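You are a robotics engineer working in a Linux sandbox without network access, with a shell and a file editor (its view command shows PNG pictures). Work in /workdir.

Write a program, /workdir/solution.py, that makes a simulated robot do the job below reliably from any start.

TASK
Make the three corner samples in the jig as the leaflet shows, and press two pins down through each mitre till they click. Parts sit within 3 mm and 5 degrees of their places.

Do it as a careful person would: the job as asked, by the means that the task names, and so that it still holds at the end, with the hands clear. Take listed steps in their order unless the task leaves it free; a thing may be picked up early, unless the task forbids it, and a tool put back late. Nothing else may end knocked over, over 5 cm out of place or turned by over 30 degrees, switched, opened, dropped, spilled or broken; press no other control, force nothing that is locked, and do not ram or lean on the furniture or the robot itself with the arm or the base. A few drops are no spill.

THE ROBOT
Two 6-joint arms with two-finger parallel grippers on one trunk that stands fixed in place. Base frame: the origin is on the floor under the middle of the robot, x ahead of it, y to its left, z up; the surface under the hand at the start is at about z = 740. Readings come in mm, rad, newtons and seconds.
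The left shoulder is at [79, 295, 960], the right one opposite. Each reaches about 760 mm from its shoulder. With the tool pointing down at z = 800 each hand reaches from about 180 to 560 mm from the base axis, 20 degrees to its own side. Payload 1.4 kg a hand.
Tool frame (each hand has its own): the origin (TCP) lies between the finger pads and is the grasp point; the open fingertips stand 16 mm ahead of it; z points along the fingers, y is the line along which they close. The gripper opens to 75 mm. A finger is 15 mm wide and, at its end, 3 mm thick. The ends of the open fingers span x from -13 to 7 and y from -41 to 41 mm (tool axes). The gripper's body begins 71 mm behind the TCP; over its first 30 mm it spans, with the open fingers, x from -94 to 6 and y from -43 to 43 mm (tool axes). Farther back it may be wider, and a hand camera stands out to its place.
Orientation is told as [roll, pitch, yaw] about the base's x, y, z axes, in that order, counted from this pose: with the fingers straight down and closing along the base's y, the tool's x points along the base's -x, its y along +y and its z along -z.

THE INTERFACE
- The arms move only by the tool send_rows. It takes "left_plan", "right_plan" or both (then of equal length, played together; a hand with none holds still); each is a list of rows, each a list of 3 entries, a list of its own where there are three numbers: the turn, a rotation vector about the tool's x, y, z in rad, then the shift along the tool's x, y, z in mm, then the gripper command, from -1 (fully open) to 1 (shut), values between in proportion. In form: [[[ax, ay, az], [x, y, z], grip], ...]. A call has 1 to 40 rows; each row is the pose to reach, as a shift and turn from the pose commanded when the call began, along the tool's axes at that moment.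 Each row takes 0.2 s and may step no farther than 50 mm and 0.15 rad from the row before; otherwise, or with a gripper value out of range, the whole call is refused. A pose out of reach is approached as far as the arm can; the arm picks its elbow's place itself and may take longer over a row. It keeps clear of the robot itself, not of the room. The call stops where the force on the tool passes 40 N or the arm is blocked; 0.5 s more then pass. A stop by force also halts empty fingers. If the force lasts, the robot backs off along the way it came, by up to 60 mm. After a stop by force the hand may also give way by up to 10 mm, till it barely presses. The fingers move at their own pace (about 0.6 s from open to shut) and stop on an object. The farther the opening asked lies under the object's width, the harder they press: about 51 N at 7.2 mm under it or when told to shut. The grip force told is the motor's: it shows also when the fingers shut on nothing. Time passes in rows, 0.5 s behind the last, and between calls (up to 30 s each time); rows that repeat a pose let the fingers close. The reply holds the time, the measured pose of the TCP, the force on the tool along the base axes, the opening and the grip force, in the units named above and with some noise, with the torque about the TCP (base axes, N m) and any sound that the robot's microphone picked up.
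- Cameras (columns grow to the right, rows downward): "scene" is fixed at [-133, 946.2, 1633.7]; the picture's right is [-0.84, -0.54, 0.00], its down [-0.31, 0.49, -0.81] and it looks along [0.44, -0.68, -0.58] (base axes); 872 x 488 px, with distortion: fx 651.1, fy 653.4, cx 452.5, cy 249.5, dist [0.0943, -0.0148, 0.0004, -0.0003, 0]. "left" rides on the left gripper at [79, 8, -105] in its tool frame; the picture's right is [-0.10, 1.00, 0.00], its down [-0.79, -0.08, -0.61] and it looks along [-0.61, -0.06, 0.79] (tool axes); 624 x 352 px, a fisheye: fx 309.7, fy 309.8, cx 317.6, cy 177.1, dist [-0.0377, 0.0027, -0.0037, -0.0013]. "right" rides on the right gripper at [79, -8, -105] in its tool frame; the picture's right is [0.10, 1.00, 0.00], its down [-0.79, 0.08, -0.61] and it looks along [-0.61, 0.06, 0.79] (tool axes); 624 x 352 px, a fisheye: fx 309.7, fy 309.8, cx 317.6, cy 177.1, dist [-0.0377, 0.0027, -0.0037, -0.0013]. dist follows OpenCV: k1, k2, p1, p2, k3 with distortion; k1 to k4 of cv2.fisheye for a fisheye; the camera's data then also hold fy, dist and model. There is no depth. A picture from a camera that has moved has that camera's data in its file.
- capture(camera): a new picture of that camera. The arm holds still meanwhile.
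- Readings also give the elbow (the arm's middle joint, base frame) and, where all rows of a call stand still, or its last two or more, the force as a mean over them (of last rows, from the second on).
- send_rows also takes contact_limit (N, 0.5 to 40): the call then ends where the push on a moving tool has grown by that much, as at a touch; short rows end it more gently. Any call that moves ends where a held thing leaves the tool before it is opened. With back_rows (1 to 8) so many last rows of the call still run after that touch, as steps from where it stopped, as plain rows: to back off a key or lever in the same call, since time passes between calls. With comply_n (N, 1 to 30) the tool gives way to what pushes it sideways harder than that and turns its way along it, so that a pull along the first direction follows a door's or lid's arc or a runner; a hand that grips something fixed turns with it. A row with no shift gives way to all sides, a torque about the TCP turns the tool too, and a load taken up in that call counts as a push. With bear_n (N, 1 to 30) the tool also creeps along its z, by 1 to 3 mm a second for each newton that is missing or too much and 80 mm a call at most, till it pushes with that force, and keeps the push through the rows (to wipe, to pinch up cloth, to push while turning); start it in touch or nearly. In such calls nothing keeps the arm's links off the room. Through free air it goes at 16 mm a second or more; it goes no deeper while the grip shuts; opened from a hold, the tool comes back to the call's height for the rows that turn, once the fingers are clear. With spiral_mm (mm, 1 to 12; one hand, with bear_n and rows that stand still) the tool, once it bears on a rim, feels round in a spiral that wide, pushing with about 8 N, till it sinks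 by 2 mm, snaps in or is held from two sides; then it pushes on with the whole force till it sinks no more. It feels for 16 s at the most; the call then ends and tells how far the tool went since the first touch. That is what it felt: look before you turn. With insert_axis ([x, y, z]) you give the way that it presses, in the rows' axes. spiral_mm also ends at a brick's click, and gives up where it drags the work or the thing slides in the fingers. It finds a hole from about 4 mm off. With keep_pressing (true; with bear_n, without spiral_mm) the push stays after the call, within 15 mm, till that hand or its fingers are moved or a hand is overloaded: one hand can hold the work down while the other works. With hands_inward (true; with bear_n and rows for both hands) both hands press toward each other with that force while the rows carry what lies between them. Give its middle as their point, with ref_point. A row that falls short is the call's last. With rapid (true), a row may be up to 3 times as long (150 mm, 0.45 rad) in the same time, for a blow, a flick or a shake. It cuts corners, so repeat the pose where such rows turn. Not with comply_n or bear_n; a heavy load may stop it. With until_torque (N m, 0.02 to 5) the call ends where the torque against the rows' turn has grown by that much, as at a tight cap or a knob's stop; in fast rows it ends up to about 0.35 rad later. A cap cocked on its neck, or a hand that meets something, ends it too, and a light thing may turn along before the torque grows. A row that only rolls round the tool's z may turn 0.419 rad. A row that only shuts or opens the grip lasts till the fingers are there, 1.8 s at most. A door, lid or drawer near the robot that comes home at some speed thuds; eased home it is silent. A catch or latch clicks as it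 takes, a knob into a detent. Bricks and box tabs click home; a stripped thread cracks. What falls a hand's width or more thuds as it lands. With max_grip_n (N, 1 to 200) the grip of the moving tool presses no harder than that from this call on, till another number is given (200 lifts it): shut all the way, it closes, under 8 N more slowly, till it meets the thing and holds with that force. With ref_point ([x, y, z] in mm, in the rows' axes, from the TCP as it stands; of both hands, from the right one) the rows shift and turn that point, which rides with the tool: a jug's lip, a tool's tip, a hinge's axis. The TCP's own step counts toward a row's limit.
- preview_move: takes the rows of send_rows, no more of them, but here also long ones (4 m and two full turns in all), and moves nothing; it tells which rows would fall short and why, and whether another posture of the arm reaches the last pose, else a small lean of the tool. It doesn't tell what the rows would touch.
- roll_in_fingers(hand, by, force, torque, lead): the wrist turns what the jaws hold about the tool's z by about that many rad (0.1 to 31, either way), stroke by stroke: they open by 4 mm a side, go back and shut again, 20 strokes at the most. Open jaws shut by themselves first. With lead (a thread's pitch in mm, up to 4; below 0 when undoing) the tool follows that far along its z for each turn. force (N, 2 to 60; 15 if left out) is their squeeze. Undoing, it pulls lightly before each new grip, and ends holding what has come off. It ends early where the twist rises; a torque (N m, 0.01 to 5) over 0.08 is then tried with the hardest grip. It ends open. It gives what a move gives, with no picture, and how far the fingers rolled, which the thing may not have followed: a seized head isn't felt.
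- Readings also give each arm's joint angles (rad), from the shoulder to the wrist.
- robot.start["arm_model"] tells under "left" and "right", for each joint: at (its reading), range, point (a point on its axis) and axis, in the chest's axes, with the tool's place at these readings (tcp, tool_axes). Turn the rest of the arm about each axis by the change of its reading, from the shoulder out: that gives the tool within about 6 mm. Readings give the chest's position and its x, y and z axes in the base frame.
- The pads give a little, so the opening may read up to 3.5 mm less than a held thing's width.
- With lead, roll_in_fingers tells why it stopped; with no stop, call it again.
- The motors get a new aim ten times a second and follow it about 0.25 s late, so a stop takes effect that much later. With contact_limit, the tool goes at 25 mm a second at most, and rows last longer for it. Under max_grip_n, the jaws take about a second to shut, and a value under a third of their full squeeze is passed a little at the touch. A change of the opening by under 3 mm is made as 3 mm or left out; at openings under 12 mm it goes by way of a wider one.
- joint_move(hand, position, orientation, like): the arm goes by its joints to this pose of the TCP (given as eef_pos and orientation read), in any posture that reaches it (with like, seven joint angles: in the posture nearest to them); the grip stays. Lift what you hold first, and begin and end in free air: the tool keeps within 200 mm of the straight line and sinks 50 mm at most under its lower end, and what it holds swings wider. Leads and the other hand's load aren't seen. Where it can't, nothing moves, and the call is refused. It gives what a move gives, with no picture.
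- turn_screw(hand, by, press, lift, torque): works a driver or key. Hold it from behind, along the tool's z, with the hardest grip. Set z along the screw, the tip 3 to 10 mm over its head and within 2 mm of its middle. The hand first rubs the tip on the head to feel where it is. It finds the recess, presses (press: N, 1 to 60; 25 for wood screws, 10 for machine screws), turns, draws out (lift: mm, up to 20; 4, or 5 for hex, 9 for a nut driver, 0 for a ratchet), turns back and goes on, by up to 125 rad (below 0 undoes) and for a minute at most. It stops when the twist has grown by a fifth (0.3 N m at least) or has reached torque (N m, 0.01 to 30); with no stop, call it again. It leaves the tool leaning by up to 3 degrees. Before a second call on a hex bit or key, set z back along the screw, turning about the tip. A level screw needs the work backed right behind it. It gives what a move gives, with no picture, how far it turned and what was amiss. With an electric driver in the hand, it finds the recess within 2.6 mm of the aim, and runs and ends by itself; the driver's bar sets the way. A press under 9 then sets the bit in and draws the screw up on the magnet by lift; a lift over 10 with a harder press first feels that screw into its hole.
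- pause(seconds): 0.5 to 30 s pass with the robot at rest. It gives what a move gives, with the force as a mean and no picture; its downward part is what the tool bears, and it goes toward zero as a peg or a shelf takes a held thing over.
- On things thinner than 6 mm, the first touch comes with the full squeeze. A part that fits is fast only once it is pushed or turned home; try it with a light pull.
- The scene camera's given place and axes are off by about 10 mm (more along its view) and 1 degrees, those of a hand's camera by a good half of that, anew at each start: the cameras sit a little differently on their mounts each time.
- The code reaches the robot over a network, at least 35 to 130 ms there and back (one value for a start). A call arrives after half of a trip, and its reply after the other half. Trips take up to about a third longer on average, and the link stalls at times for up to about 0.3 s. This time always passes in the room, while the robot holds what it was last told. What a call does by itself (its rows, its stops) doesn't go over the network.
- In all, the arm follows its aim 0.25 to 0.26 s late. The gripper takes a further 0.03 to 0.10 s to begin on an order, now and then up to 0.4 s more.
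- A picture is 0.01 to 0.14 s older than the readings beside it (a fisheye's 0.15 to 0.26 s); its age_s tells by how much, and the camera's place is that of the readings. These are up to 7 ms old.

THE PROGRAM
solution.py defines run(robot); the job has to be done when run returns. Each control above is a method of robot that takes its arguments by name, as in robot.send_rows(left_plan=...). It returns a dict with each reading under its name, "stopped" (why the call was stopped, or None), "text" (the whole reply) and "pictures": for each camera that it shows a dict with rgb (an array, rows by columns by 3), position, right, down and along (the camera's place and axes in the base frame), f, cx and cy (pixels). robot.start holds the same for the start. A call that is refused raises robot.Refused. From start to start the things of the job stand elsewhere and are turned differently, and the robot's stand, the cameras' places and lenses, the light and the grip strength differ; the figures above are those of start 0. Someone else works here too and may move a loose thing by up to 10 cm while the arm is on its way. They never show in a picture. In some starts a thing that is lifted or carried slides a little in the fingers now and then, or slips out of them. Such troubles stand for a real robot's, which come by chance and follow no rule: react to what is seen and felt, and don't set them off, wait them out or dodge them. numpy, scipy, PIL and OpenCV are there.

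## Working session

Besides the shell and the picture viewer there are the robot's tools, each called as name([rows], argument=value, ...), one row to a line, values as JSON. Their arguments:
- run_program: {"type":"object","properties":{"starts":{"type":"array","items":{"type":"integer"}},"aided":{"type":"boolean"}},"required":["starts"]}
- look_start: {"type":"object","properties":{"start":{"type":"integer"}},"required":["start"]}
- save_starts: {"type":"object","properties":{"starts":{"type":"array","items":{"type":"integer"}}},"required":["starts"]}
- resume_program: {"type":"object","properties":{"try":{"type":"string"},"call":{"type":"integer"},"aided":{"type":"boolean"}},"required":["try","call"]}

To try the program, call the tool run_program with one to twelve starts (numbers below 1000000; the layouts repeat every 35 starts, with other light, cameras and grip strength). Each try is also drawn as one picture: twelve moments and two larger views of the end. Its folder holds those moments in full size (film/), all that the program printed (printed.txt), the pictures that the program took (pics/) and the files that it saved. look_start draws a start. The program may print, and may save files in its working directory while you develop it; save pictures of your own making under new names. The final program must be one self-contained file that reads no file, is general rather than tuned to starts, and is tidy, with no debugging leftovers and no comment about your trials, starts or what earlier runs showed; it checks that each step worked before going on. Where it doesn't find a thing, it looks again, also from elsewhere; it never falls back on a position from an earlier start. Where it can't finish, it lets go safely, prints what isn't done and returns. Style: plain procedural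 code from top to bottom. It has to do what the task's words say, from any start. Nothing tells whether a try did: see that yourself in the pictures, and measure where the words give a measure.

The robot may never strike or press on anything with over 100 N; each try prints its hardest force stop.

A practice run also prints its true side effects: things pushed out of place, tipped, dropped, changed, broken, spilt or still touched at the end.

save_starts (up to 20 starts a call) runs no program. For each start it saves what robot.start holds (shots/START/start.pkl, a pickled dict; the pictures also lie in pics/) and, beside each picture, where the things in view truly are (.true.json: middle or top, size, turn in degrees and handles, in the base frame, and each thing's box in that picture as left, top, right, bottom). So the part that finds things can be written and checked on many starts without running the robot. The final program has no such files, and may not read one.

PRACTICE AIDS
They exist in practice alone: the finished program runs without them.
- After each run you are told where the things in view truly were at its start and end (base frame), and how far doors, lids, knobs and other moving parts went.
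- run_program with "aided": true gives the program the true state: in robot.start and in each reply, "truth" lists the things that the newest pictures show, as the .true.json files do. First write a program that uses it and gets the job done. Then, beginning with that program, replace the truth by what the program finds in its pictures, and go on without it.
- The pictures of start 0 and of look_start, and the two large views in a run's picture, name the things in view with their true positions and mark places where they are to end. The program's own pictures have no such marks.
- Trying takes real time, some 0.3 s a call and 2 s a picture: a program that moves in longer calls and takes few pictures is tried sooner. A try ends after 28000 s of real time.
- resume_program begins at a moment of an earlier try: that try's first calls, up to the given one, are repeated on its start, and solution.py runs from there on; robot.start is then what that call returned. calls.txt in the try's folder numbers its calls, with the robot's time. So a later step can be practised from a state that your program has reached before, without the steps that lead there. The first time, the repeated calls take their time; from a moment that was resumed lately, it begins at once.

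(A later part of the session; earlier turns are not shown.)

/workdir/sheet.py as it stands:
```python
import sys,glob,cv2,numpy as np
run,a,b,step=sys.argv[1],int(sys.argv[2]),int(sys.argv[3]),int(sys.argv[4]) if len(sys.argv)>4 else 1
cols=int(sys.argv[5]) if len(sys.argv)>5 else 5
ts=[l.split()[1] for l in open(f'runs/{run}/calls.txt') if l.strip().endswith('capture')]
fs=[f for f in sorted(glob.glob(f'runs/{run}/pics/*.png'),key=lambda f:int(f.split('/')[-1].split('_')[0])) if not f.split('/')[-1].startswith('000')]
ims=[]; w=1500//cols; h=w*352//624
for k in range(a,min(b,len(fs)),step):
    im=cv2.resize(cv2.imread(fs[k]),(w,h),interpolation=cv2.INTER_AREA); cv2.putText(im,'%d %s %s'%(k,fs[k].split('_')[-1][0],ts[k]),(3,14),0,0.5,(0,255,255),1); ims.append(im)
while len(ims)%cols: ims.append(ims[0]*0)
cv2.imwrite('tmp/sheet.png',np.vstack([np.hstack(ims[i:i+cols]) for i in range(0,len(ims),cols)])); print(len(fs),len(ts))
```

View /workdir/tmp/z.png

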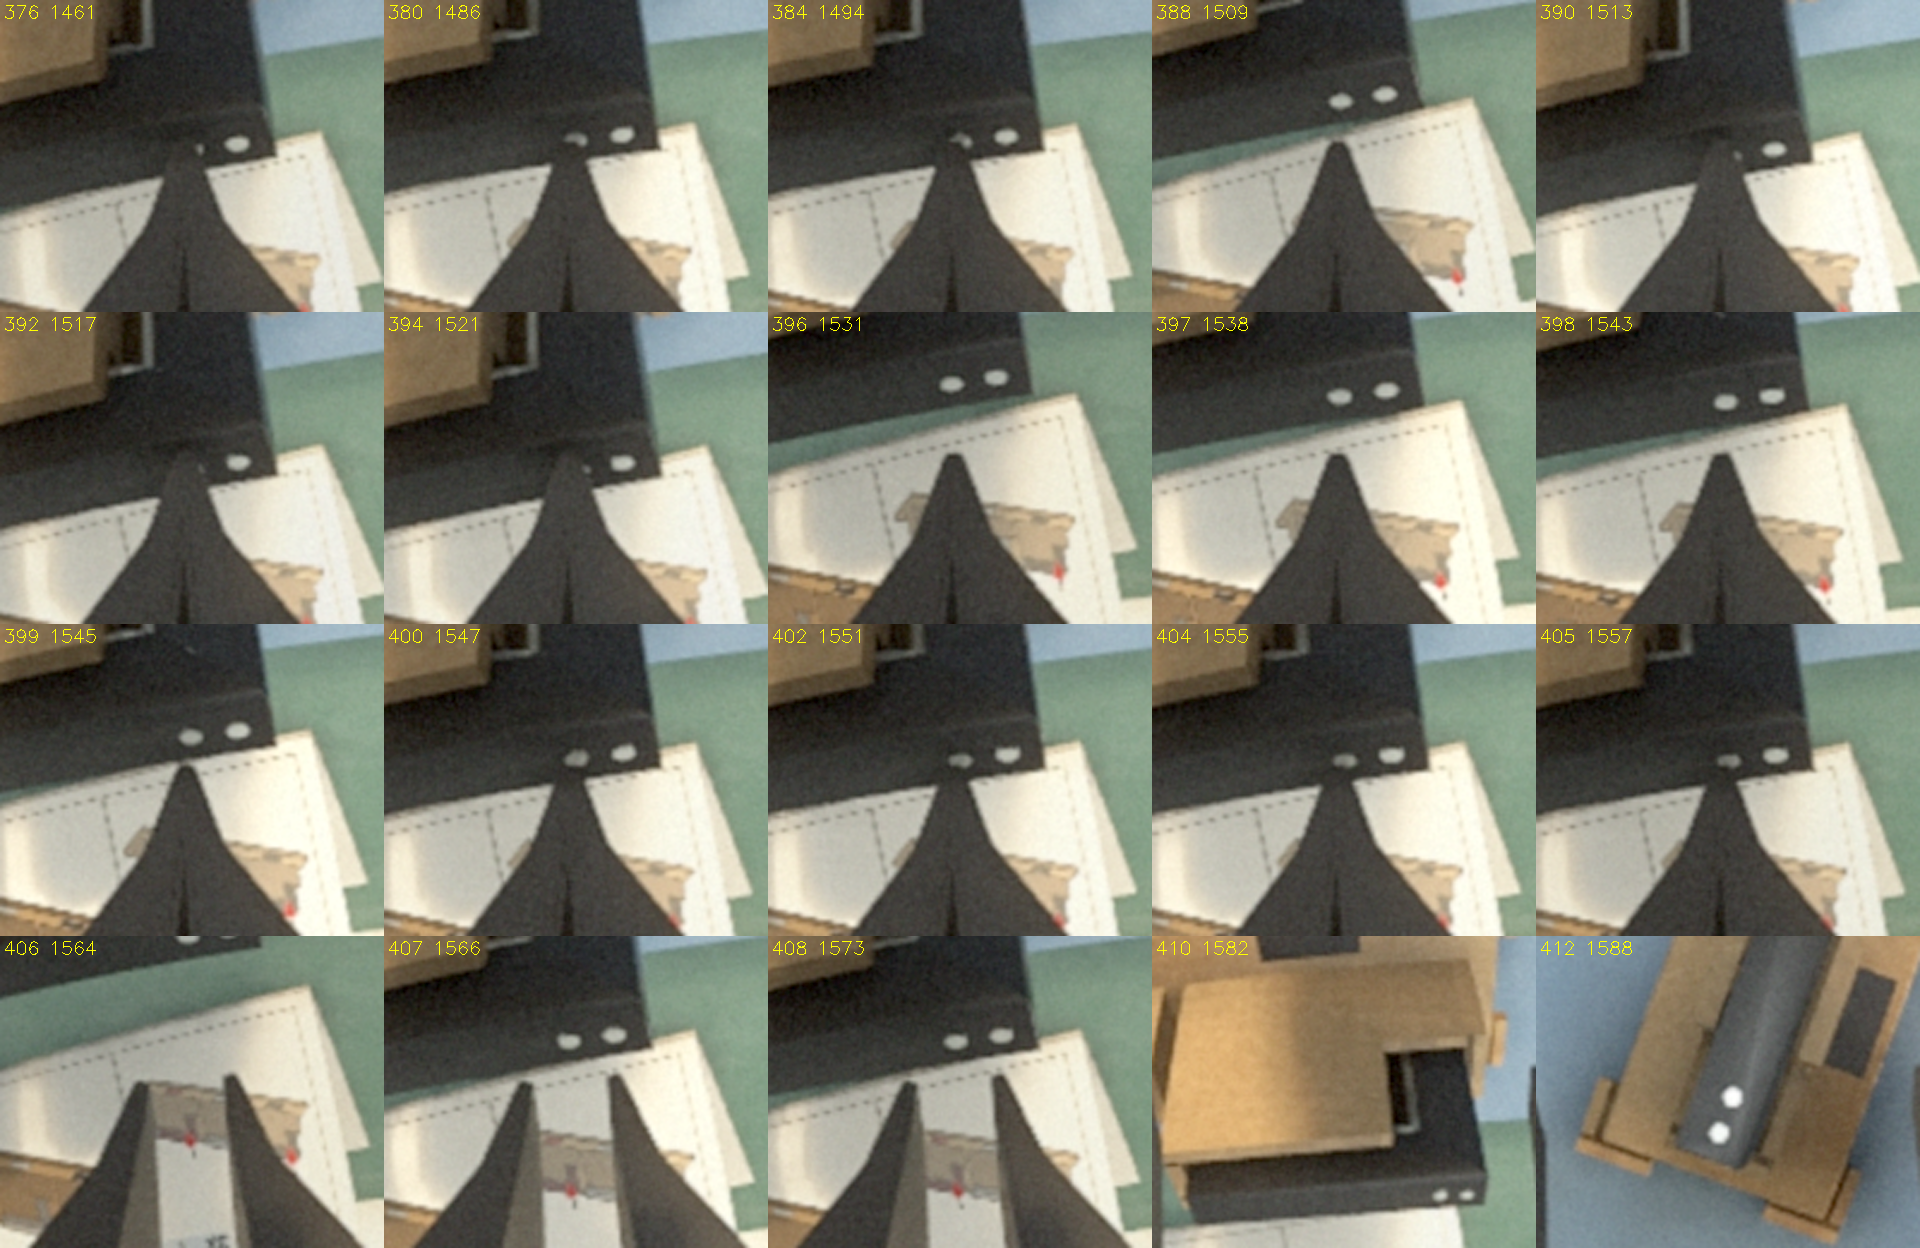

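```bash
cd /workdir; grep -n "click" src/*.py | cut -c1-220; sed -n 1,140p src/d_arm.py
```

```text
src/d_arm.py:120:    S['clicked'] |= 'snap' in reply['text']
src/d_arm.py:366:             failed=[], clicked=False)
src/h_pins.py:338:    """Pushes harder and harder with a point of the tool, till the pin has clicked and its head is down, or till the
src/h_pins.py:346:        if S['clicked'] and (place[2] < 2.2 or force >= 16) or place[2] < lowest or not went:
src/h_pins.py:383:    Tells whether the pin is home: it has clicked, or its head bears the hardest push right on the sample's top."""
src/h_pins.py:400:    return home or S['clicked']
src/h_pins.py:410:        if home or S['clicked']:
src/h_pins.py:413:        note('   pressed', DEV['n'], S['clicked'], home, pin_truth(name))
src/h_pins.py:415:    return home or S['clicked']
src/i_loose.py:355:    """Brings a pin from the strip through a hole. Tells whether it clicked home."""
src/i_loose.py:363:    pin, S['pins'][k], S['clicked'] = take_pin(hand, S['pins'][k], pick_yaw, pitch, (0, 1, 2)), None, False


# ---------------------------------------------------------------- where the hands truly are

ERROR_SPREAD = np.r_[0.05, [0.03] * 5, 30, 30, 10, [0.015] * 2, 0.002, 0.002, 0.02, 0.02, [3] * 3, [0.01] * 3, [0.008] * 6,
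                     0.001, 0.0005, 0.0003, 0.0005, 0.0005, 0.0005]
LOCAL_SPREAD = np.array([0.6, 0.6, 0.6, 0.002, 0.002, 0.002])
PICTURE_SPREAD = np.array([0.2, 0.2, 0.2, 0.0007, 0.0007, 0.0007])


def error_terms(hand, q, play):
    """How joint offsets, the stand, sag, the tool's seat, gearing and play each would displace the tool."""
    T, points, _ = chain(hand, q)
    J, R, zero = jacobian(hand, q), T[:3, :3], np.zeros((3, 3))
    stand = np.block([[np.eye(3), np.cross(np.eye(3), T[:3, 3] - points[0]).T], [zero, np.eye(3)]])
    return np.hstack([J, stand[:, :5], (J * gravity_torques(hand, q))[:, 1:5], np.block([[R, zero], [zero, R]]),
                      J * (q - [0, 0.5, 1.5, 1, 1.57, 0]), J * play]) * ERROR_SPREAD


def error_links(arm, q, terms):
    """Covariance between the error at q and the errors seen so far."""
    near = np.exp(-0.5 * (norm(arm['seen q'] - q) / 0.4) ** 2)
    return terms @ arm['seen terms'].T + np.kron(near, np.diag(LOCAL_SPREAD ** 2))


def learn_error(hand, T, noise):
    """Takes in that the tool was seen at T with this covariance (base axes)."""
    arm = S[hand]
    arm['seen'].append((arm['q'], error_terms(hand, arm['q'], arm['play']), offset(S['board'] @ T, forward(hand, arm['q'])), noise))
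    if len(arm['seen']) > 60:
        apart = norm(arm['seen q'][:, None] - arm['seen q']) + np.tril(np.full((60, 60), np.inf))
        del arm['seen'][apart[:-8].min(1).argmin()]
    arm['seen q'], arm['seen terms'] = np.array([s[0] for s in arm['seen']]), np.vstack([s[1] for s in arm['seen']])
    K = np.vstack([error_links(arm, q, terms) for q, terms, _, _ in arm['seen']])
    for k, seen in enumerate(arm['seen']):
        K[6 * k:6 * k + 6, 6 * k:6 * k + 6] += seen[3] + np.diag(PICTURE_SPREAD ** 2)
    arm['seen inverse'] = np.linalg.inv(K)
    arm['seen weights'] = arm['seen inverse'] @ np.concatenate([s[2] for s in arm['seen']])
    arm['stand'] = shift(-(arm['seen weights'] @ arm['seen terms'] * ERROR_SPREAD)[6:9]) @ S['board']


def error_at(hand, q, play=0.0):
    arm = S[hand]
    return error_links(arm, q, error_terms(hand, q, play)) @ arm['seen weights'] if arm['seen'] else np.zeros(6)


def error_doubt(hand):
    """Covariance of the tool's present true pose (base axes)."""
    arm = S[hand]
    terms = error_terms(hand, arm['q'], arm['play'])
    doubt = terms @ terms.T + np.diag(LOCAL_SPREAD ** 2 + PICTURE_SPREAD ** 2)
    if arm['seen']:
        links = error_links(arm, arm['q'], terms)
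        doubt -= links @ arm['seen inverse'] @ links.T
    return doubt


def tool_at(hand, q, play=0.0):
    return inv(S['board']) @ nudged(forward(hand, q), error_at(hand, q, play))


def tool_now(hand):
    return tool_at(hand, S[hand]['q'], S[hand]['play'])


def joints_toward(hand, T):
    """The joint readings at which the tool truly is at T, be they in range or not."""
    goal = S['board'] @ T
    q = inverse(hand, goal)
    for _ in range(3 if q[2] < 0.9 else 2):
        q = inverse(hand, nudged(goal, -error_at(hand, q)))
    return q


def joints_for(hand, T):
    q = joints_toward(hand, T)
    return q if joint_margins(q).min() > 0.03 else None


def world_items():
    items = [(S['board body'], EYE), (S['jig body'], S['jig'])]
    return items + [(leg['body'], leg['pose']) for leg in S['legs'] if leg['pose'] is not None]


def carried_items(hand, T):
    arm = S[hand]
    return hand_items(T, arm['gap']) + ([(arm['holds']['body'], T @ arm['grasp'])] if arm['holds'] else [])


def seen_from(camera, items):
    view = inv(camera)
    return [(body, view @ T) for body, T in items]


def blueness(picture):
    """About 1 where the picture has the board's colour, about -1 elsewhere."""
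    logs = np.log(picture['soft'] + 10)
    blue = logs[..., 2] - logs[..., 1]
    return np.clip((blue - np.percentile(blue[logs.mean(2) > 4], 93) + 0.14) / 0.06, -1, 1).astype(np.float32)


def align_roughly(picture, camera, own, span):
    """Turns the camera till the board's blue lies where the picture is blue."""
    uv = grid(np.arange(6, 620, 7.0), np.arange(4, 350, 7.0))
    rays = pixel_rays(picture, uv)
    free = in_frame(picture, uv) & (cast(own, rays)[1] < 0)
    rays, seen = rays[free], sample(blueness(picture), uv[free])
    rows, columns = np.arange(-60, 410, 4.0), np.arange(-60, 690, 4.0)
    wide = pixel_rays(picture, grid(rows, columns)[:, ::-1])
    for reach, n in ((span, 11), (span / 4, 7)):
        due = cast(seen_from(camera, world_items()), wide)[2] == MATERIAL['blue']
        due = cv2.GaussianBlur(2 * due.reshape(len(rows), -1).astype(np.float32) - 1, (0, 0), 0.8)
        turns = grid(*[np.linspace(-reach, reach, n)] * 3)
        scores = [(sample(due, (project(picture, rays @ rot_vec(w).T) + 60) / 4) * seen).mean() - 0.3 * w @ w for w in turns]
        camera = camera @ pose(rot_vec(turns[np.argmax(scores)]))
    return camera


def listen(reply):
    S['clicked'] |= 'snap' in reply['text']
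    return reply


def capture(camera):
    return prepared(listen(S['robot'].capture(camera=camera))['pictures'][camera])


def locate(hand, picture, strained=False):
    """Finds the camera's true pose from the board and the jig."""
    arm = S[hand]
    mount, expected = arm['mount'], tool_now(hand)
    picture['own'] = own = seen_from(mount, carried_items(hand, EYE))
    axes = np.kron(np.eye(2), (S['board'] @ expected)[:3, :3])
    doubt = axes.T @ error_doubt(hand) @ axes + np.diag([2, 2, 2, 0.004, 0.004, 0.004]) ** 2 * strained
    blur = np.sqrt(np.trace(doubt[:3, :3]) / 200 ** 2 + np.trace(doubt[3:, 3:])) * picture['f']
    world = world_items()

    def views(T):
        return [(picture, seen_from(T @ mount, world) + own, (0, 1))]
```

```bash
cd /workdir; python - <<'E'
import glob,cv2,numpy as np,os
fs=sorted([f for f in glob.glob('runs/058_start3059/pics/*.png') if not os.path.basename(f).startswith('000')],key=lambda f:int(os.path.basename(f).split('_')[0]))
ts=[l.split()[1] for l in open('runs/058_start3059/calls.txt') if l.strip().endswith('capture')]
idx=list(range(296,376,2))
ims=[]
for i in idx:
    im=cv2.imread(fs[i]); im=cv2.resize(im[70:200,250:390],None,fx=1.7,fy=1.7,interpolation=cv2.INTER_CUBIC)
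    im=np.clip((im/255.)**0.7*255,0,255).astype(np.uint8)
    cv2.putText(im,'%d %s'%(i,ts[i]),(3,18),0,0.6,(0,255,255),1)
    ims.append(im)
cv2.imwrite('tmp/z.png',np.vstack([np.hstack(ims[k:k+8]) for k in range(0,40,8)]))
E
```

```text
(no output)
```

View /workdir/tmp/z.png

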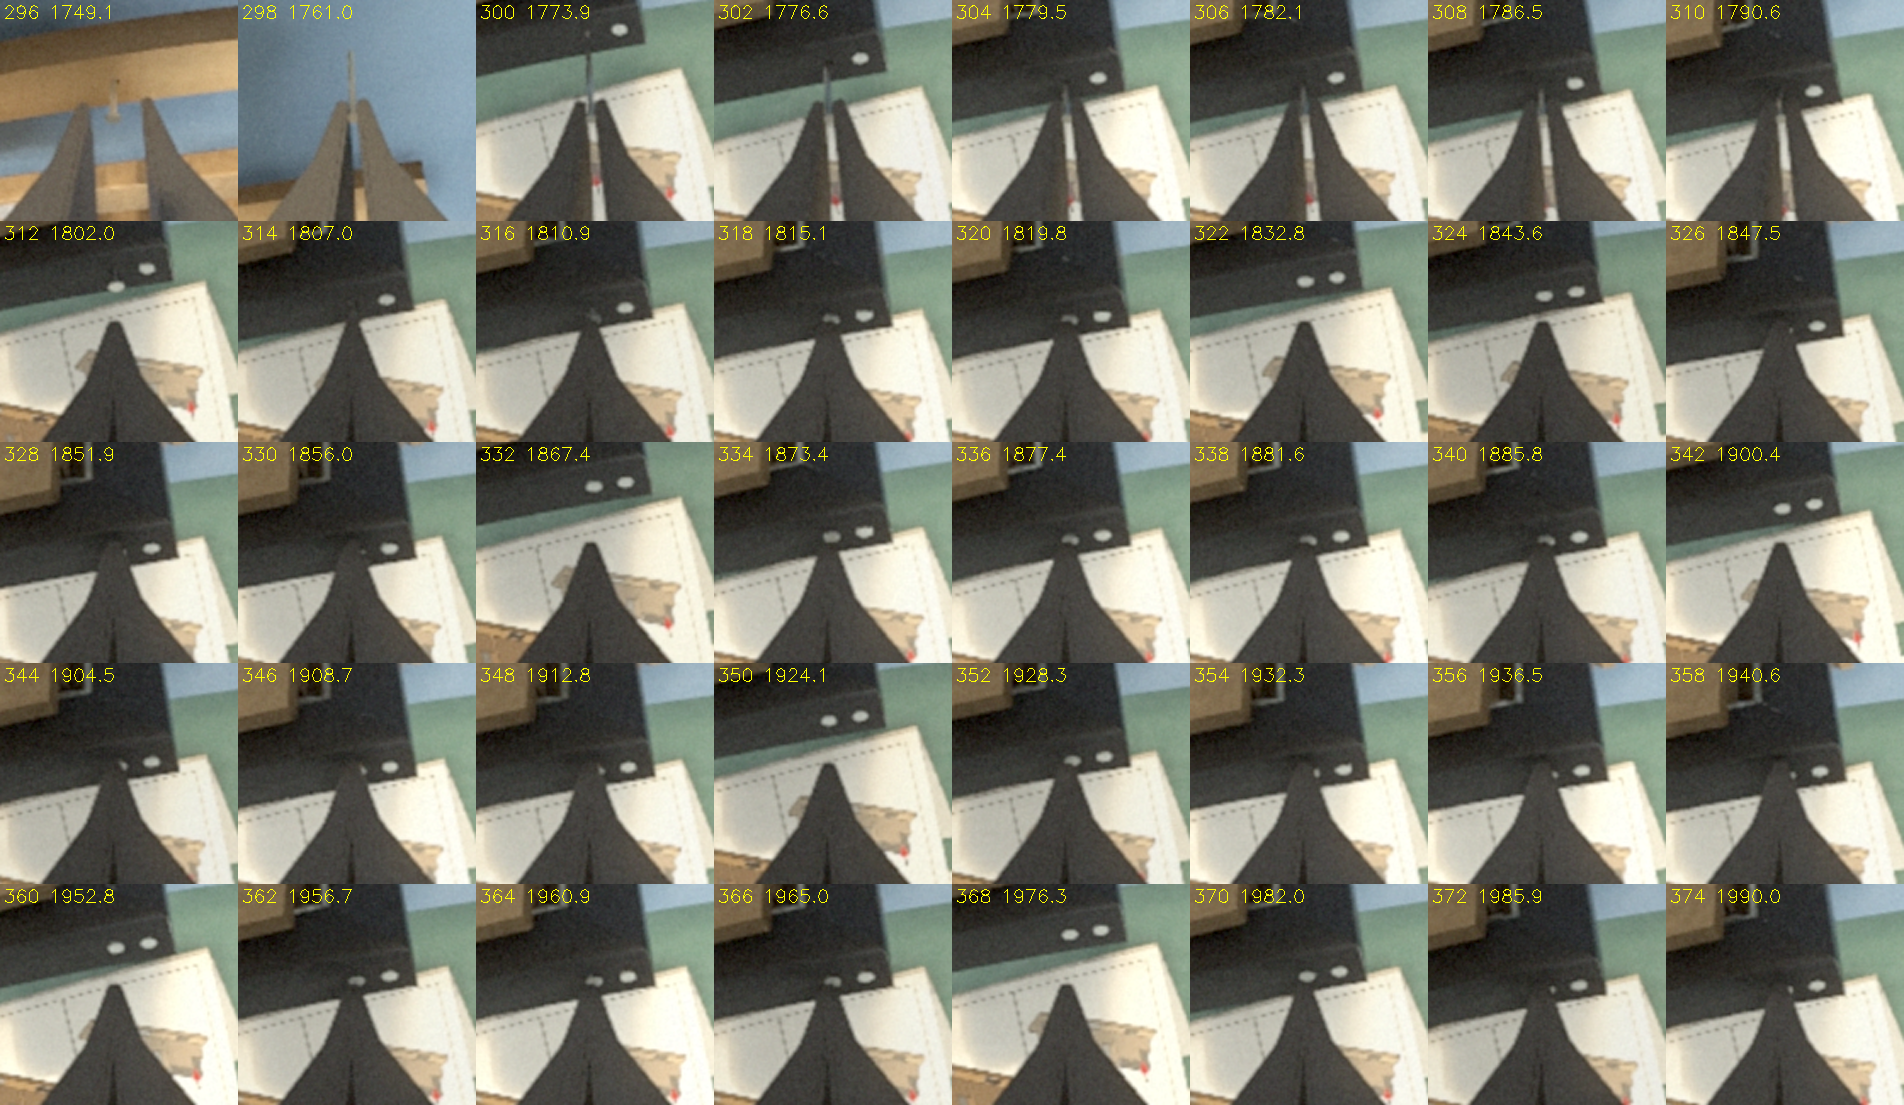

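```bash
cd /workdir; sed -n 140,380p src/d_arm.py; cat t166.py | head -60
```

```text
    best = None
    for span in (0, 0.11) if blur < 10 else (0.11, 0.2):
        if span:
            start = align_roughly(picture, expected @ mount, own, span) @ inv(mount)
            fit = refine(start, views, firmness(15, 15, 15, 0.05, 0.05, 0.05), (20, 10, 6, 3))
        else:
            fit = refine(expected, views, np.linalg.inv(9 * doubt), (10, 5, 3) if blur > 2.5 else (5, 3))
        if best is None or fit['score'] > best['score'] + 0.05:
            best = fit
        if best['score'] > 0.42 or best['due'] < 25:
            break
    picture['located'] = best['score'] > 0.36 and best['due'] > 25
    picture['noise'] = axes @ np.linalg.inv(best['gained'] / 8 + firmness(50, 50, 50, 0.2, 0.2, 0.2)) @ axes.T
    picture['fit'], picture['hand'] = best, hand
    picture['tool'] = best['pose'] if picture['located'] else expected
    picture['pose'] = picture['tool'] @ mount
    return picture


def look(hand, strained=False):
    """A located picture; the error of an unstrained arm is learned from it. One that shows the hand far from where
    it should be may have caught the arm still swinging, and counts only if the next one bears it out."""
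    before = None
    for _ in range(4):
        picture = locate(hand, capture(hand), strained)
        if strained or not picture['located']:
            break
        miss = offset(S['board'] @ picture['tool'], S['board'] @ tool_now(hand))
        borne_out = before is not None and norm(offset(picture['tool'], before) / np.repeat([1.5, 0.006], 3)) < 1
        if borne_out or miss @ np.linalg.solve(error_doubt(hand) + picture['noise'], miss) < 50:
            learn_error(hand, picture['tool'], picture['noise'])
            break
        note('  SURPRISE', DEV['n'], mm(miss), 'elbow %.2f' % S[hand]['q'][2])
        before = picture['tool']
        take_readings(S['robot'].pause(seconds=0.5))
    return picture


def find_mount(hand, picture):
    """How the camera truly sits on its gripper, from the fingers' outlines in its picture."""
    def views(mount):
        return [(picture, seen_from(mount, hand_items(EYE, S[hand]['gap'])), (0, 1))]

    told, fits = inv(forward(hand, S[hand]['q'])) @ picture['told'], []
    for step in sorted(grid([0, -6, 6], [0, -5, 5], [0, -6, 6]).tolist(), key=np.linalg.norm):
        fits.append(refine(shift(step) @ told, views, firmness(3.5, 3.5, 6.5, 0.006, 0.006, 0.006), (30, 16, 8, 4, 3)))
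        if fits[-1]['score'] > 0.44:
            break
    return max(fits, key=lambda fit: fit['score'])['pose']


def find_board(pictures):
    """The board's pose in the base frame, roughly, from where the hands' cameras see its blue and its wood."""
    spots, seen = [], []
    for hand, picture in pictures.items():
        uv = grid(np.arange(6, 620, 9.0), np.arange(4, 350, 9.0))
        rays = pixel_rays(picture, uv)
        down = rays @ picture['told'][:3, :3].T
        use = in_frame(picture, uv) & (down[:, 2] < -0.35)
        use &= cast(seen_from(S[hand]['mount'], hand_items(EYE, S[hand]['gap'])), rays)[1] < 0
        eye = picture['told'][:3, 3]
        spots.append((eye + down[use] * (755 - eye[2]) / down[use, 2:])[:, :2])
        logs = np.log(sample(picture['soft'], uv[use]) + 10)
        seen.append(np.c_[sample(blueness(picture), uv[use]), np.clip((logs[:, 0] - logs[:, 2] - 0.3) / 0.15, 0, 1)])
    spots, seen = np.vstack(spots), np.vstack(seen)
    cells = grid(np.arange(-500, 501, 5.0), np.arange(-700, 701, 5.0), [3.0])
    wood = np.any([((cells > low) & (cells < high)).all(1) for body in (S['board body'], S['jig body'])
                   for low, high in zip(body['low'], body['high'])], 0)
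    blue = (np.abs(cells[:, :2]) < [165, 430]).all(1) & ~wood
    behind_jig = (np.abs(cells[:, :2] - [160, 0]) < [60, 230]).all(1)
    due = np.c_[np.where(blue, 1, -1), np.where(wood, 3, -3 * blue)] * ~behind_jig[:, None]
    due = cv2.GaussianBlur(due.reshape(201, 281, 2).astype(np.float32), (0, 0), 1.5)
    best = np.array([480.0, 0.0, 0.0])
    for reach, counts in (((220, 360, 0.3), (23, 31, 7)), ((24, 30, 0.06), (7, 7, 7))):
        tries = best + grid(*[np.linspace(-r, r, n) for r, n in zip(reach, counts)])
        scores = [(sample(due, (((spots - (x, y)) @ rot_z(yaw)[:2, :2] + (500, 700)) / 5)[:, ::-1]) * seen).sum()
                  for x, y, yaw in tries]
        best = tries[np.argmax(scores)]
    return pose(rot_z(best[2]), (best[0], best[1], 749))


# ---------------------------------------------------------------- moving the arms

STIFFNESS = np.array([80.0, 80.0, 80.0, 11.0, 11.0, 11.0])  # N m per rad
PLAY = np.array([33, 7, 1, 5, 13, 5]) * 1e-4  # a motor turns this far to either side before its link follows
LEAST_SLIP = np.array([0.002, 0.005, 0.005, 0.005, 0.004, 0.004])
SLIP_SPREAD = np.array([0.0014, 0.003, 0.004, 0.0035, 0.0022, 0.0023])


def friction_lead(hand, ways, q=None):
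    """How far each joint's aim has to lead for the joint to slide one way (1 or -1), or to rest at ease (0)."""
    load = abs(gravity_torques(hand, S[hand]['q'] if q is None else q)[1])
    return np.array([0, -2, -2, 0, 0, 0]) * 1e-3 + ways * np.array([8, 5.5 + 1.1 * load, 8, 10.3, 11, 7.2]) * 1e-3


def take_readings(reply):
    S['reply'] = listen(reply)
    for hand in HANDS:
        arm = S[hand]
        T = pose(Rotation.from_euler('xyz', reply[hand + '_orientation']).as_matrix() @ DOWN, reply[hand + '_eef_pos'])
        q = np.delete(reply[hand + '_joint angles'], 2)
        scale = np.array([1 / 0.08] * 3 + [1 / 0.0004] * 3)  # the pose is told more finely than the joints are
        A = np.vstack([jacobian(hand, q) * scale[:, None], np.eye(6) / 0.0005])
        q = q + np.linalg.lstsq(A, np.r_[offset(T, forward(hand, q)) * scale, np.zeros(6)], rcond=None)[0]
        arm['q'] = np.clip(arm.get('q', q), q - PLAY, q + PLAY)
        arm['play'] = (q - arm['q']) / PLAY
        if arm.get('gap', 75) > 1:
            arm['shut at'] = arm['q']
        arm['gap'] = reply[hand + '_finger_gap']
        arm['force'] = np.array(reply.get(hand + '_mean force') or reply[hand + '_ft_force'])
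        arm.setdefault('aim', arm['q'])


def rows_for(hand, aims):
    back, grip = inv(forward(hand, S[hand]['aim'])), 1 - S[hand]['opening'] / 37.5
    steps = [untwist(back @ forward(hand, q)) for q in aims]
    return [[step[3:].tolist(), step[:3].tolist(), grip] for step in steps]


def send(hand, aims, **options):
    """Sends joint aims, one a row where they lie near enough together. Tells whether all of them ran."""
    aims = np.clip(aims, JOINT_LOW - [0, 0, 0.1, 0, 0, 0], JOINT_HIGH)
    aims = [q for a, b in zip([S[hand]['aim'], *aims], aims) for q in between(hand, a, b, 45, 0.14)]
    for k in range(0, len(aims), 40):
        part = aims[k:k + 40]
        reply = S['robot'].send_rows(**{hand + '_plan': rows_for(hand, part)}, **options)
        S[hand]['aim'] = part[-1]
        take_readings(reply)
        if reply['stopped'] or 'short' in reply['text'] or 'out of reach' in reply['text']:
            note('  STOP', hand, reply['stopped'], extra(), tool_now(hand)[:3, 3])
            S[hand].update(aim=S[hand]['q'], stopped=True)
            return False
    return True


def between(hand, a, b, step, turn=0.11):
    """Evenly spaced joint angles after a, up to b. A nearly straight elbow goes slowly, or it would set the arm swinging."""
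    probes = [forward(hand, q) for q in np.linspace(a, b, 5)]
    moves = np.array([offset(y, x) for x, y in zip(probes, probes[1:])])
    bend = abs(min(a[2], 0.9) - min(b[2], 0.9))
    n = int(np.ceil(max(4 * norm(moves[:, :3]).max() / step, 4 * norm(moves[:, 3:]).max() / turn, bend / 0.04, 1e-6)))
    return list(np.linspace(a, b, n + 1)[1:])


def follow(hand, path, extra=0.0):
    """Runs through joint angles, with each joint's aim leading by its friction's lag, and comes to rest."""
    arm = S[hand]
    lead, last, aims = friction_lead(hand, 0), arm['q'], []
    for q in path:
        moving = np.abs(q - last) > 0.0015
        lead = np.where(moving, friction_lead(hand, np.sign(q - last), q), lead)
        last = np.where(moving, q, last)
        aims.append(last + lead + extra)
    return send(hand, aims + aims[-1:])


def jump(hand, q):
    """Goes to joint angles by the robot's own joint move."""
    T = forward(hand, q)
    try:
        reply = S['robot'].joint_move(hand=hand, position=T[:3, 3].tolist(), like=np.insert(q, 2, 0).tolist(),
                                      orientation=Rotation.from_matrix(T[:3, :3] @ DOWN).as_euler('xyz').tolist())
    except S['robot'].Refused:
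        note('  REFUSED', sys.exc_info()[1])
        send(hand, [q])
        return
    take_readings(reply)
    note('  STOP jump', hand, reply['stopped']) if reply['stopped'] else None
    S[hand].update(aim=S[hand]['q'] if reply['stopped'] else q, stopped=bool(reply['stopped']))


def ease(hand):
    """Takes the strain off all joints."""
    send(hand, [S[hand]['q'] + friction_lead(hand, 0)])


def rest(hand):
    """Eases an arm in free air. Rows only add to the last aim, so their errors add up; a joint move sets the aim anew."""
    jump(hand, S[hand]['q'] + friction_lead(hand, 0))


def set_gap(hand, opening, **options):
    S[hand]['opening'] = opening
    return send(hand, [S[hand]['aim']] * 4, **options)


def line(hand, goal, step=10.0):
    """Joint angles along the straight way from the tool's present pose to the goal; None if part is out of reach."""
    start = tool_now(hand)
    way = offset(goal, start)
    n = int(np.ceil(max(norm(way[:3]) / step, norm(way[3:]) / 0.06, 1e-6)))
    path = [joints_for(hand, nudged(start, way * k / n)) for k in range(1, n + 1)]
    return None if any(q is None for q in path) else path


def board_jacobian(hand, point):
    return np.kron(np.eye(2), S['board'][:3, :3].T) @ jacobian(hand, S[hand]['q'], point)


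def settle(hand, goal, point, within, tries, slope=UP):
    """Brings a point of the tool to where it is with the tool at goal, within (across the slope, in height, in turn).

    The joints stick and slip, so each try moves only those that promise most and leaves the others at ease.
    """
    arm, urge, metric = S[hand], np.zeros(6), np.eye(6)
    metric[:2, 2] = -slope[:2]
    metric /= np.repeat(within, (2, 1, 3))[:, None]
    choices = grid(*[(False, True)] * 6)[1:]
    for _ in range(tries):
        miss = metric @ offset(goal @ shift(point), tool_now(hand) @ shift(point))
        if max(norm(miss[:2]), abs(miss[2]), norm(miss[3:])) < 1:
            break
        J = metric @ board_jacobian(hand, point)
        steps = np.linalg.solve((J.T @ J) * choices[:, None] * choices[..., None] + np.eye(6), ((J.T @ miss) * choices)[..., None])[..., 0]
        steps = np.sign(steps) * np.maximum(np.abs(steps), LEAST_SLIP) * choices
        step = steps[np.argmin(norm(miss - steps @ J.T) ** 2 + choices @ (norm(J.T) * SLIP_SPREAD) ** 2)]
        before = arm['q']
        urge = np.where(urge * step > 0, urge, 0)
        send(hand, [before + step + friction_lead(hand, np.sign(step)) + urge])
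        urge = np.where((arm['q'] - before) * step < 0.35 * step ** 2, urge + np.sign(step) * 0.6 * LEAST_SLIP, 0)


def begin(robot):
    S.clear()
    S.update(robot=robot, jig=EYE, leaflet=shift((215, 0, 0)), pins=list(PIN_PLACES), seeking=True, pinned=[],
             failed=[], clicked=False)
    build_models()
    S['legs'] = [{'kind': kind, 'colour': colour, 'body': S['leg body'][kind, colour], 'pose': None, 'seated': False,
                  'last seen': None} for kind in LEG_AXES for colour in LEG_COLOURS]
    S['holes'] = {(colour, k): np.array([JIG_X, STATION_Y[colour] + y, SAMPLE_TOP])
                  for k, y in enumerate(HOLES_Y) for colour in LEG_COLOURS}
    for hand in HANDS:
        S[hand] = {'seen': [], 'holds': None, 'opening': 75.0, 'stopped': False}
    take_readings(robot.start)
    pictures = {hand: prepared(robot.start['pictures'][hand]) for hand in HANDS}
    for hand, picture in pictures.items():
        S[hand]['mount'], S[hand]['lens'] = find_mount(hand, picture), picture
        S[hand]['open view'] = open_view(hand)
    S['board'] = find_board(pictures)
    for hand, picture in pictures.items():
exec(open('/workdir/dev/off.py').read())
def mm(x): return np.round(x*[1,1,1,1e3,1e3,1e3],1)
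note=print
build_models(); S.update(jig=EYE,pins=list(PIN_PLACES),leaflet=shift((215,0,0)),failed=[])
S['legs']=[{'kind':k,'colour':c,'body':S['leg body'][k,c],'pose':None} for k in LEG_AXES for c in LEG_COLOURS]
for l in S['legs'][:5]: l['pose']=seat(l)
M,p,_=pickle.load(open('tmp/pivot.pkl','rb'))
G=shift(PAD)@pose(rot_y(0.35)@np.array([[0,1,0],[1,0,0],[0,0,-1.]]))@shift((0,-20,-11))
S['left']={'mount':M,'gap':17,'holds':S['legs'][5],'grasp':G,'grasp score':0.45}
look=lambda *a: p
print(still_held('left'),S['left']['grasp score'])
```

```bash
cd /workdir; grep -n "def destination" -A45 src/e_plan.py; cat t164.py | head -80
```

```text
315:def destination(hand, wanted):
316-    """The wanted place if the leg, as it now sits in the fingers, can be put there; else the best other one, if any."""
317-    arm, leg, world = S[hand], S[hand]['holds'], obstacles()
318-    grasp = {'pose': inv(arm['grasp'])[None], 'width': np.array([arm['width']]), 'cost': np.zeros(1)}
319-
320-    def cost(place):
321-        return true_cost(world, place, hand, place['pose'] @ grasp['pose'][0], arm['width'], -1.5)
322-
323-    if wanted and cost(wanted) < np.inf:
324-        return wanted
325-    note('  other destination')
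326-    places = seat_places(leg) * bool(wanted and 'seat' in wanted)
327-    places += [dict(place, cost=place['cost'] + 20) for place in resting_places(leg, world, (tool_now(hand) @ arm['grasp'])[:3, :3])]
328-    rough = [rough_costs(place, grasp)[HANDS.index(hand)] for place in places]
329-    return next((places[k] for k in np.argsort(rough) if rough[k] < np.inf and cost(places[k]) < np.inf), None)
330-
331-
332-# ---------------------------------------------------------------- getting about
333-
334-def travel(hand, q):
335-    """Goes to joint angles on a way that is clear of things. After a stop, the arm first regains its bearings."""
336-    arm = S[hand]
337-    if arm['stopped']:
338-        follow(hand, between(hand, arm['q'], raised(hand, arm['q'], 60), 20))
339-        rest(hand)
340-    went = follow(hand, route(hand, q))
341-    rest(hand)
342-    return went
343-
344-
345-def move_to(hand, T):
346-    q = joints_for(hand, T)
347-    return q is not None and travel(hand, q)
348-
349-
350-def slide_to(hand, T, step=10.0):
351-    path = line(hand, T, step)
352-    return path is not None and follow(hand, path)
353-
354-
355-def rise(hand):
356-    """Takes the hand up over the highest leg, while one is sought and might stand anywhere."""
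357-    low = 150 - tool_now(hand)[2, 3]
358-    if low > 15 and S['seeking']:
359-        follow(hand, between(hand, S[hand]['q'], raised(hand, S[hand]['q'], low), 20))
360-
exec(open('/workdir/dev/off.py').read())
from PIL import Image
build_models(); S.update(jig=EYE,pins=list(PIN_PLACES),leaflet=shift((215,0,0)),failed=[])
S['legs']=[{'kind':k,'colour':c,'body':S['leg body'][k,c],'pose':None} for k in LEG_AXES for c in LEG_COLOURS]
for l in S['legs'][:5]: l['pose']=seat(l)
leg=S['legs'][5]; hand='left'
fs=[f for f in sorted(glob.glob('runs/057_start3029/pics/*.json'),key=lambda f:int(f.split('/')[-1].split('_')[0]))]
def pic(f):
    j=json.load(open(f)); j['rgb']=np.array(Image.open(f[:-4]+'png').convert('RGB')); return prepared(j)
first=pic([f for f in fs if f.endswith('000_left.json')][0]); fs=[f for f in fs if not f.split('/')[-1].startswith('000')]
s=1; A=np.array([[-0.10*s,1,0],[-0.79,-0.08*s,-0.61],[-0.61,-0.06*s,0.79]]).T; u,_,v=np.linalg.svd(A); M0=pose(u@v,(79,8*s,-105))
M=max([refine(shift(st)@M0,lambda m:[(first,seen_from(m,hand_items(EYE,75)),(0,1))],firmness(3.5,3.5,6.5,0.006,0.006,0.006),(30,16,8,4,3)) for st in grid([0,-6,6],[0,-5,5],[0])],key=lambda f:f['score'])['pose']
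B=pose(np.eye(3),(380,-82,749)); ims=[]; S['left']=arm=dict(mount=M,gap=17,holds=leg)
for k in (82,83,84):
    p=pic(fs[k]); own=seen_from(M,hand_items(EYE,17)); cam=align_roughly(p,inv(B)@p['told'],own,0.15)
    fit=refine(cam,lambda T:[(p,seen_from(T,world_items())+own,(0,1))],firmness(15,15,15,0.05,0.05,0.05),(20,10,6,3)); p['pose']=fit['pose']; p['own']=own; T=p['pose']@inv(M)
    print(k,fs[k],'%.2f'%fit['score'],T[:3,3],'z',T[:3,2],'y',T[:3,1])
    res=[]
    for sgn in (1,):
      for turn in np.arange(-1.9,0,0.15):
        for al in (20,28):
          for up in (11,):
            # mitred end toward the camera, leg's x along the pads' axis
            R0=np.array([[0,-1,0],[1,0,0],[0,0,1.]]) ; R0=np.array([[0,1,0],[1,0,0],[0,0,-1.]])
            G=shift(PAD)@pose(rot_y(-turn)@R0)@shift((0,-al,-up))
            f=fit_grasp(hand,p,G); res.append((f['score'],f['due'],turn,al,up,f['pose']))
    res.sort(key=lambda r:-r[0])
    for r in res[:4]: print('   %.2f %d turn %.2f'%r[:3],r[3:5],'pad in leg',apply(inv(r[5]),PAD),'leg y in tool',r[5][:3,1],'in world',(T@r[5])[:3,1])
    ims.append(draw(p,[(leg['body'],T@res[0][5])],3)[150:800,700:1200])
cv2.imwrite('tmp/sheet.png',np.hstack(ims))
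pickle.dump((M,p,res[0][5]),open('tmp/pivot.pkl','wb'))
G=shift(PAD)@pose(rot_y(0.35)@R0)@shift((0,-20,-11))
print('narrow',[round(fit_grasp(hand,p,shift((x,0,z))@turned_about(PAD,(0,t,0))@G)['score'],2) for x,z,t in grid([-8,0,8],[-4,5],[-0.2,0,0.2])],'own',fit_grasp(hand,p,G)['score'])
```

```bash
cd /workdir; python sheet.py 058_start3050 12 22 1 5; grep -h "pressed" runs/05[0-5]*/printed.txt | awk '{print $3,$4}' | sort | uniq -c; grep -h "pressed.*False True" runs/0*/printed.txt | head; grep -ho "[A-Za-z ]*\(snap\|click\)[A-Za-z ,]*" runs/0*/printed.txt | sort | uniq -c | sort -rn | head; sed -n 1,75p runs/058_start3050/calls.txt | awk '{printf "%s:%s:%s  ", $1,$2,$4} END{print ""}'
```

```text
525 525
1:3.4:joint_move  2:5.1:joint_move  3:8.9:send_rows  4:9.7:joint_move  5:9.8:capture  6:16.4:send_rows  7:17.2:joint_move  8:17.3:capture  9:21.7:send_rows  10:22.5:joint_move  11:22.6:capture  12:26.2:send_rows  13:27.0:joint_move  14:27.1:capture  15:32.6:send_rows  16:33.4:joint_move  17:33.4:capture  18:38.3:send_rows  19:39.1:joint_move  20:39.2:capture  21:44.7:send_rows  22:45.5:joint_move  23:49.5:send_rows  24:50.3:joint_move  25:50.4:capture  26:54.1:send_rows  27:54.9:joint_move  28:54.9:capture  29:59.4:send_rows  30:60.2:joint_move  31:60.2:capture  32:63.9:send_rows  33:64.7:joint_move  34:64.8:capture  35:70.6:send_rows  36:71.4:joint_move  37:71.5:capture  38:74.8:send_rows  39:75.5:joint_move  40:75.6:capture  41:98.4:send_rows  42:99.2:joint_move  43:103.4:send_rows  44:104.2:joint_move  45:104.3:capture  46:105.8:send_rows  47:105.9:capture  48:107.0:send_rows  49:108.1:send_rows  50:109.7:send_rows  51:111.1:send_rows  52:111.2:capture  53:120.5:send_rows  54:121.5:send_rows  55:122.2:joint_move  56:122.3:capture  57:124.0:send_rows  58:124.1:capture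  59:127.8:send_rows  60:128.6:send_rows  61:129.4:send_rows  62:130.2:send_rows  63:130.9:send_rows  64:131.7:send_rows  65:132.5:send_rows  66:133.2:send_rows  67:134.0:send_rows  68:135.2:send_rows  69:136.4:send_rows  70:136.4:capture  71:139.3:send_rows  72:140.5:send_rows  73:147.7:send_rows  74:148.5:joint_move  75:148.6:capture  
```

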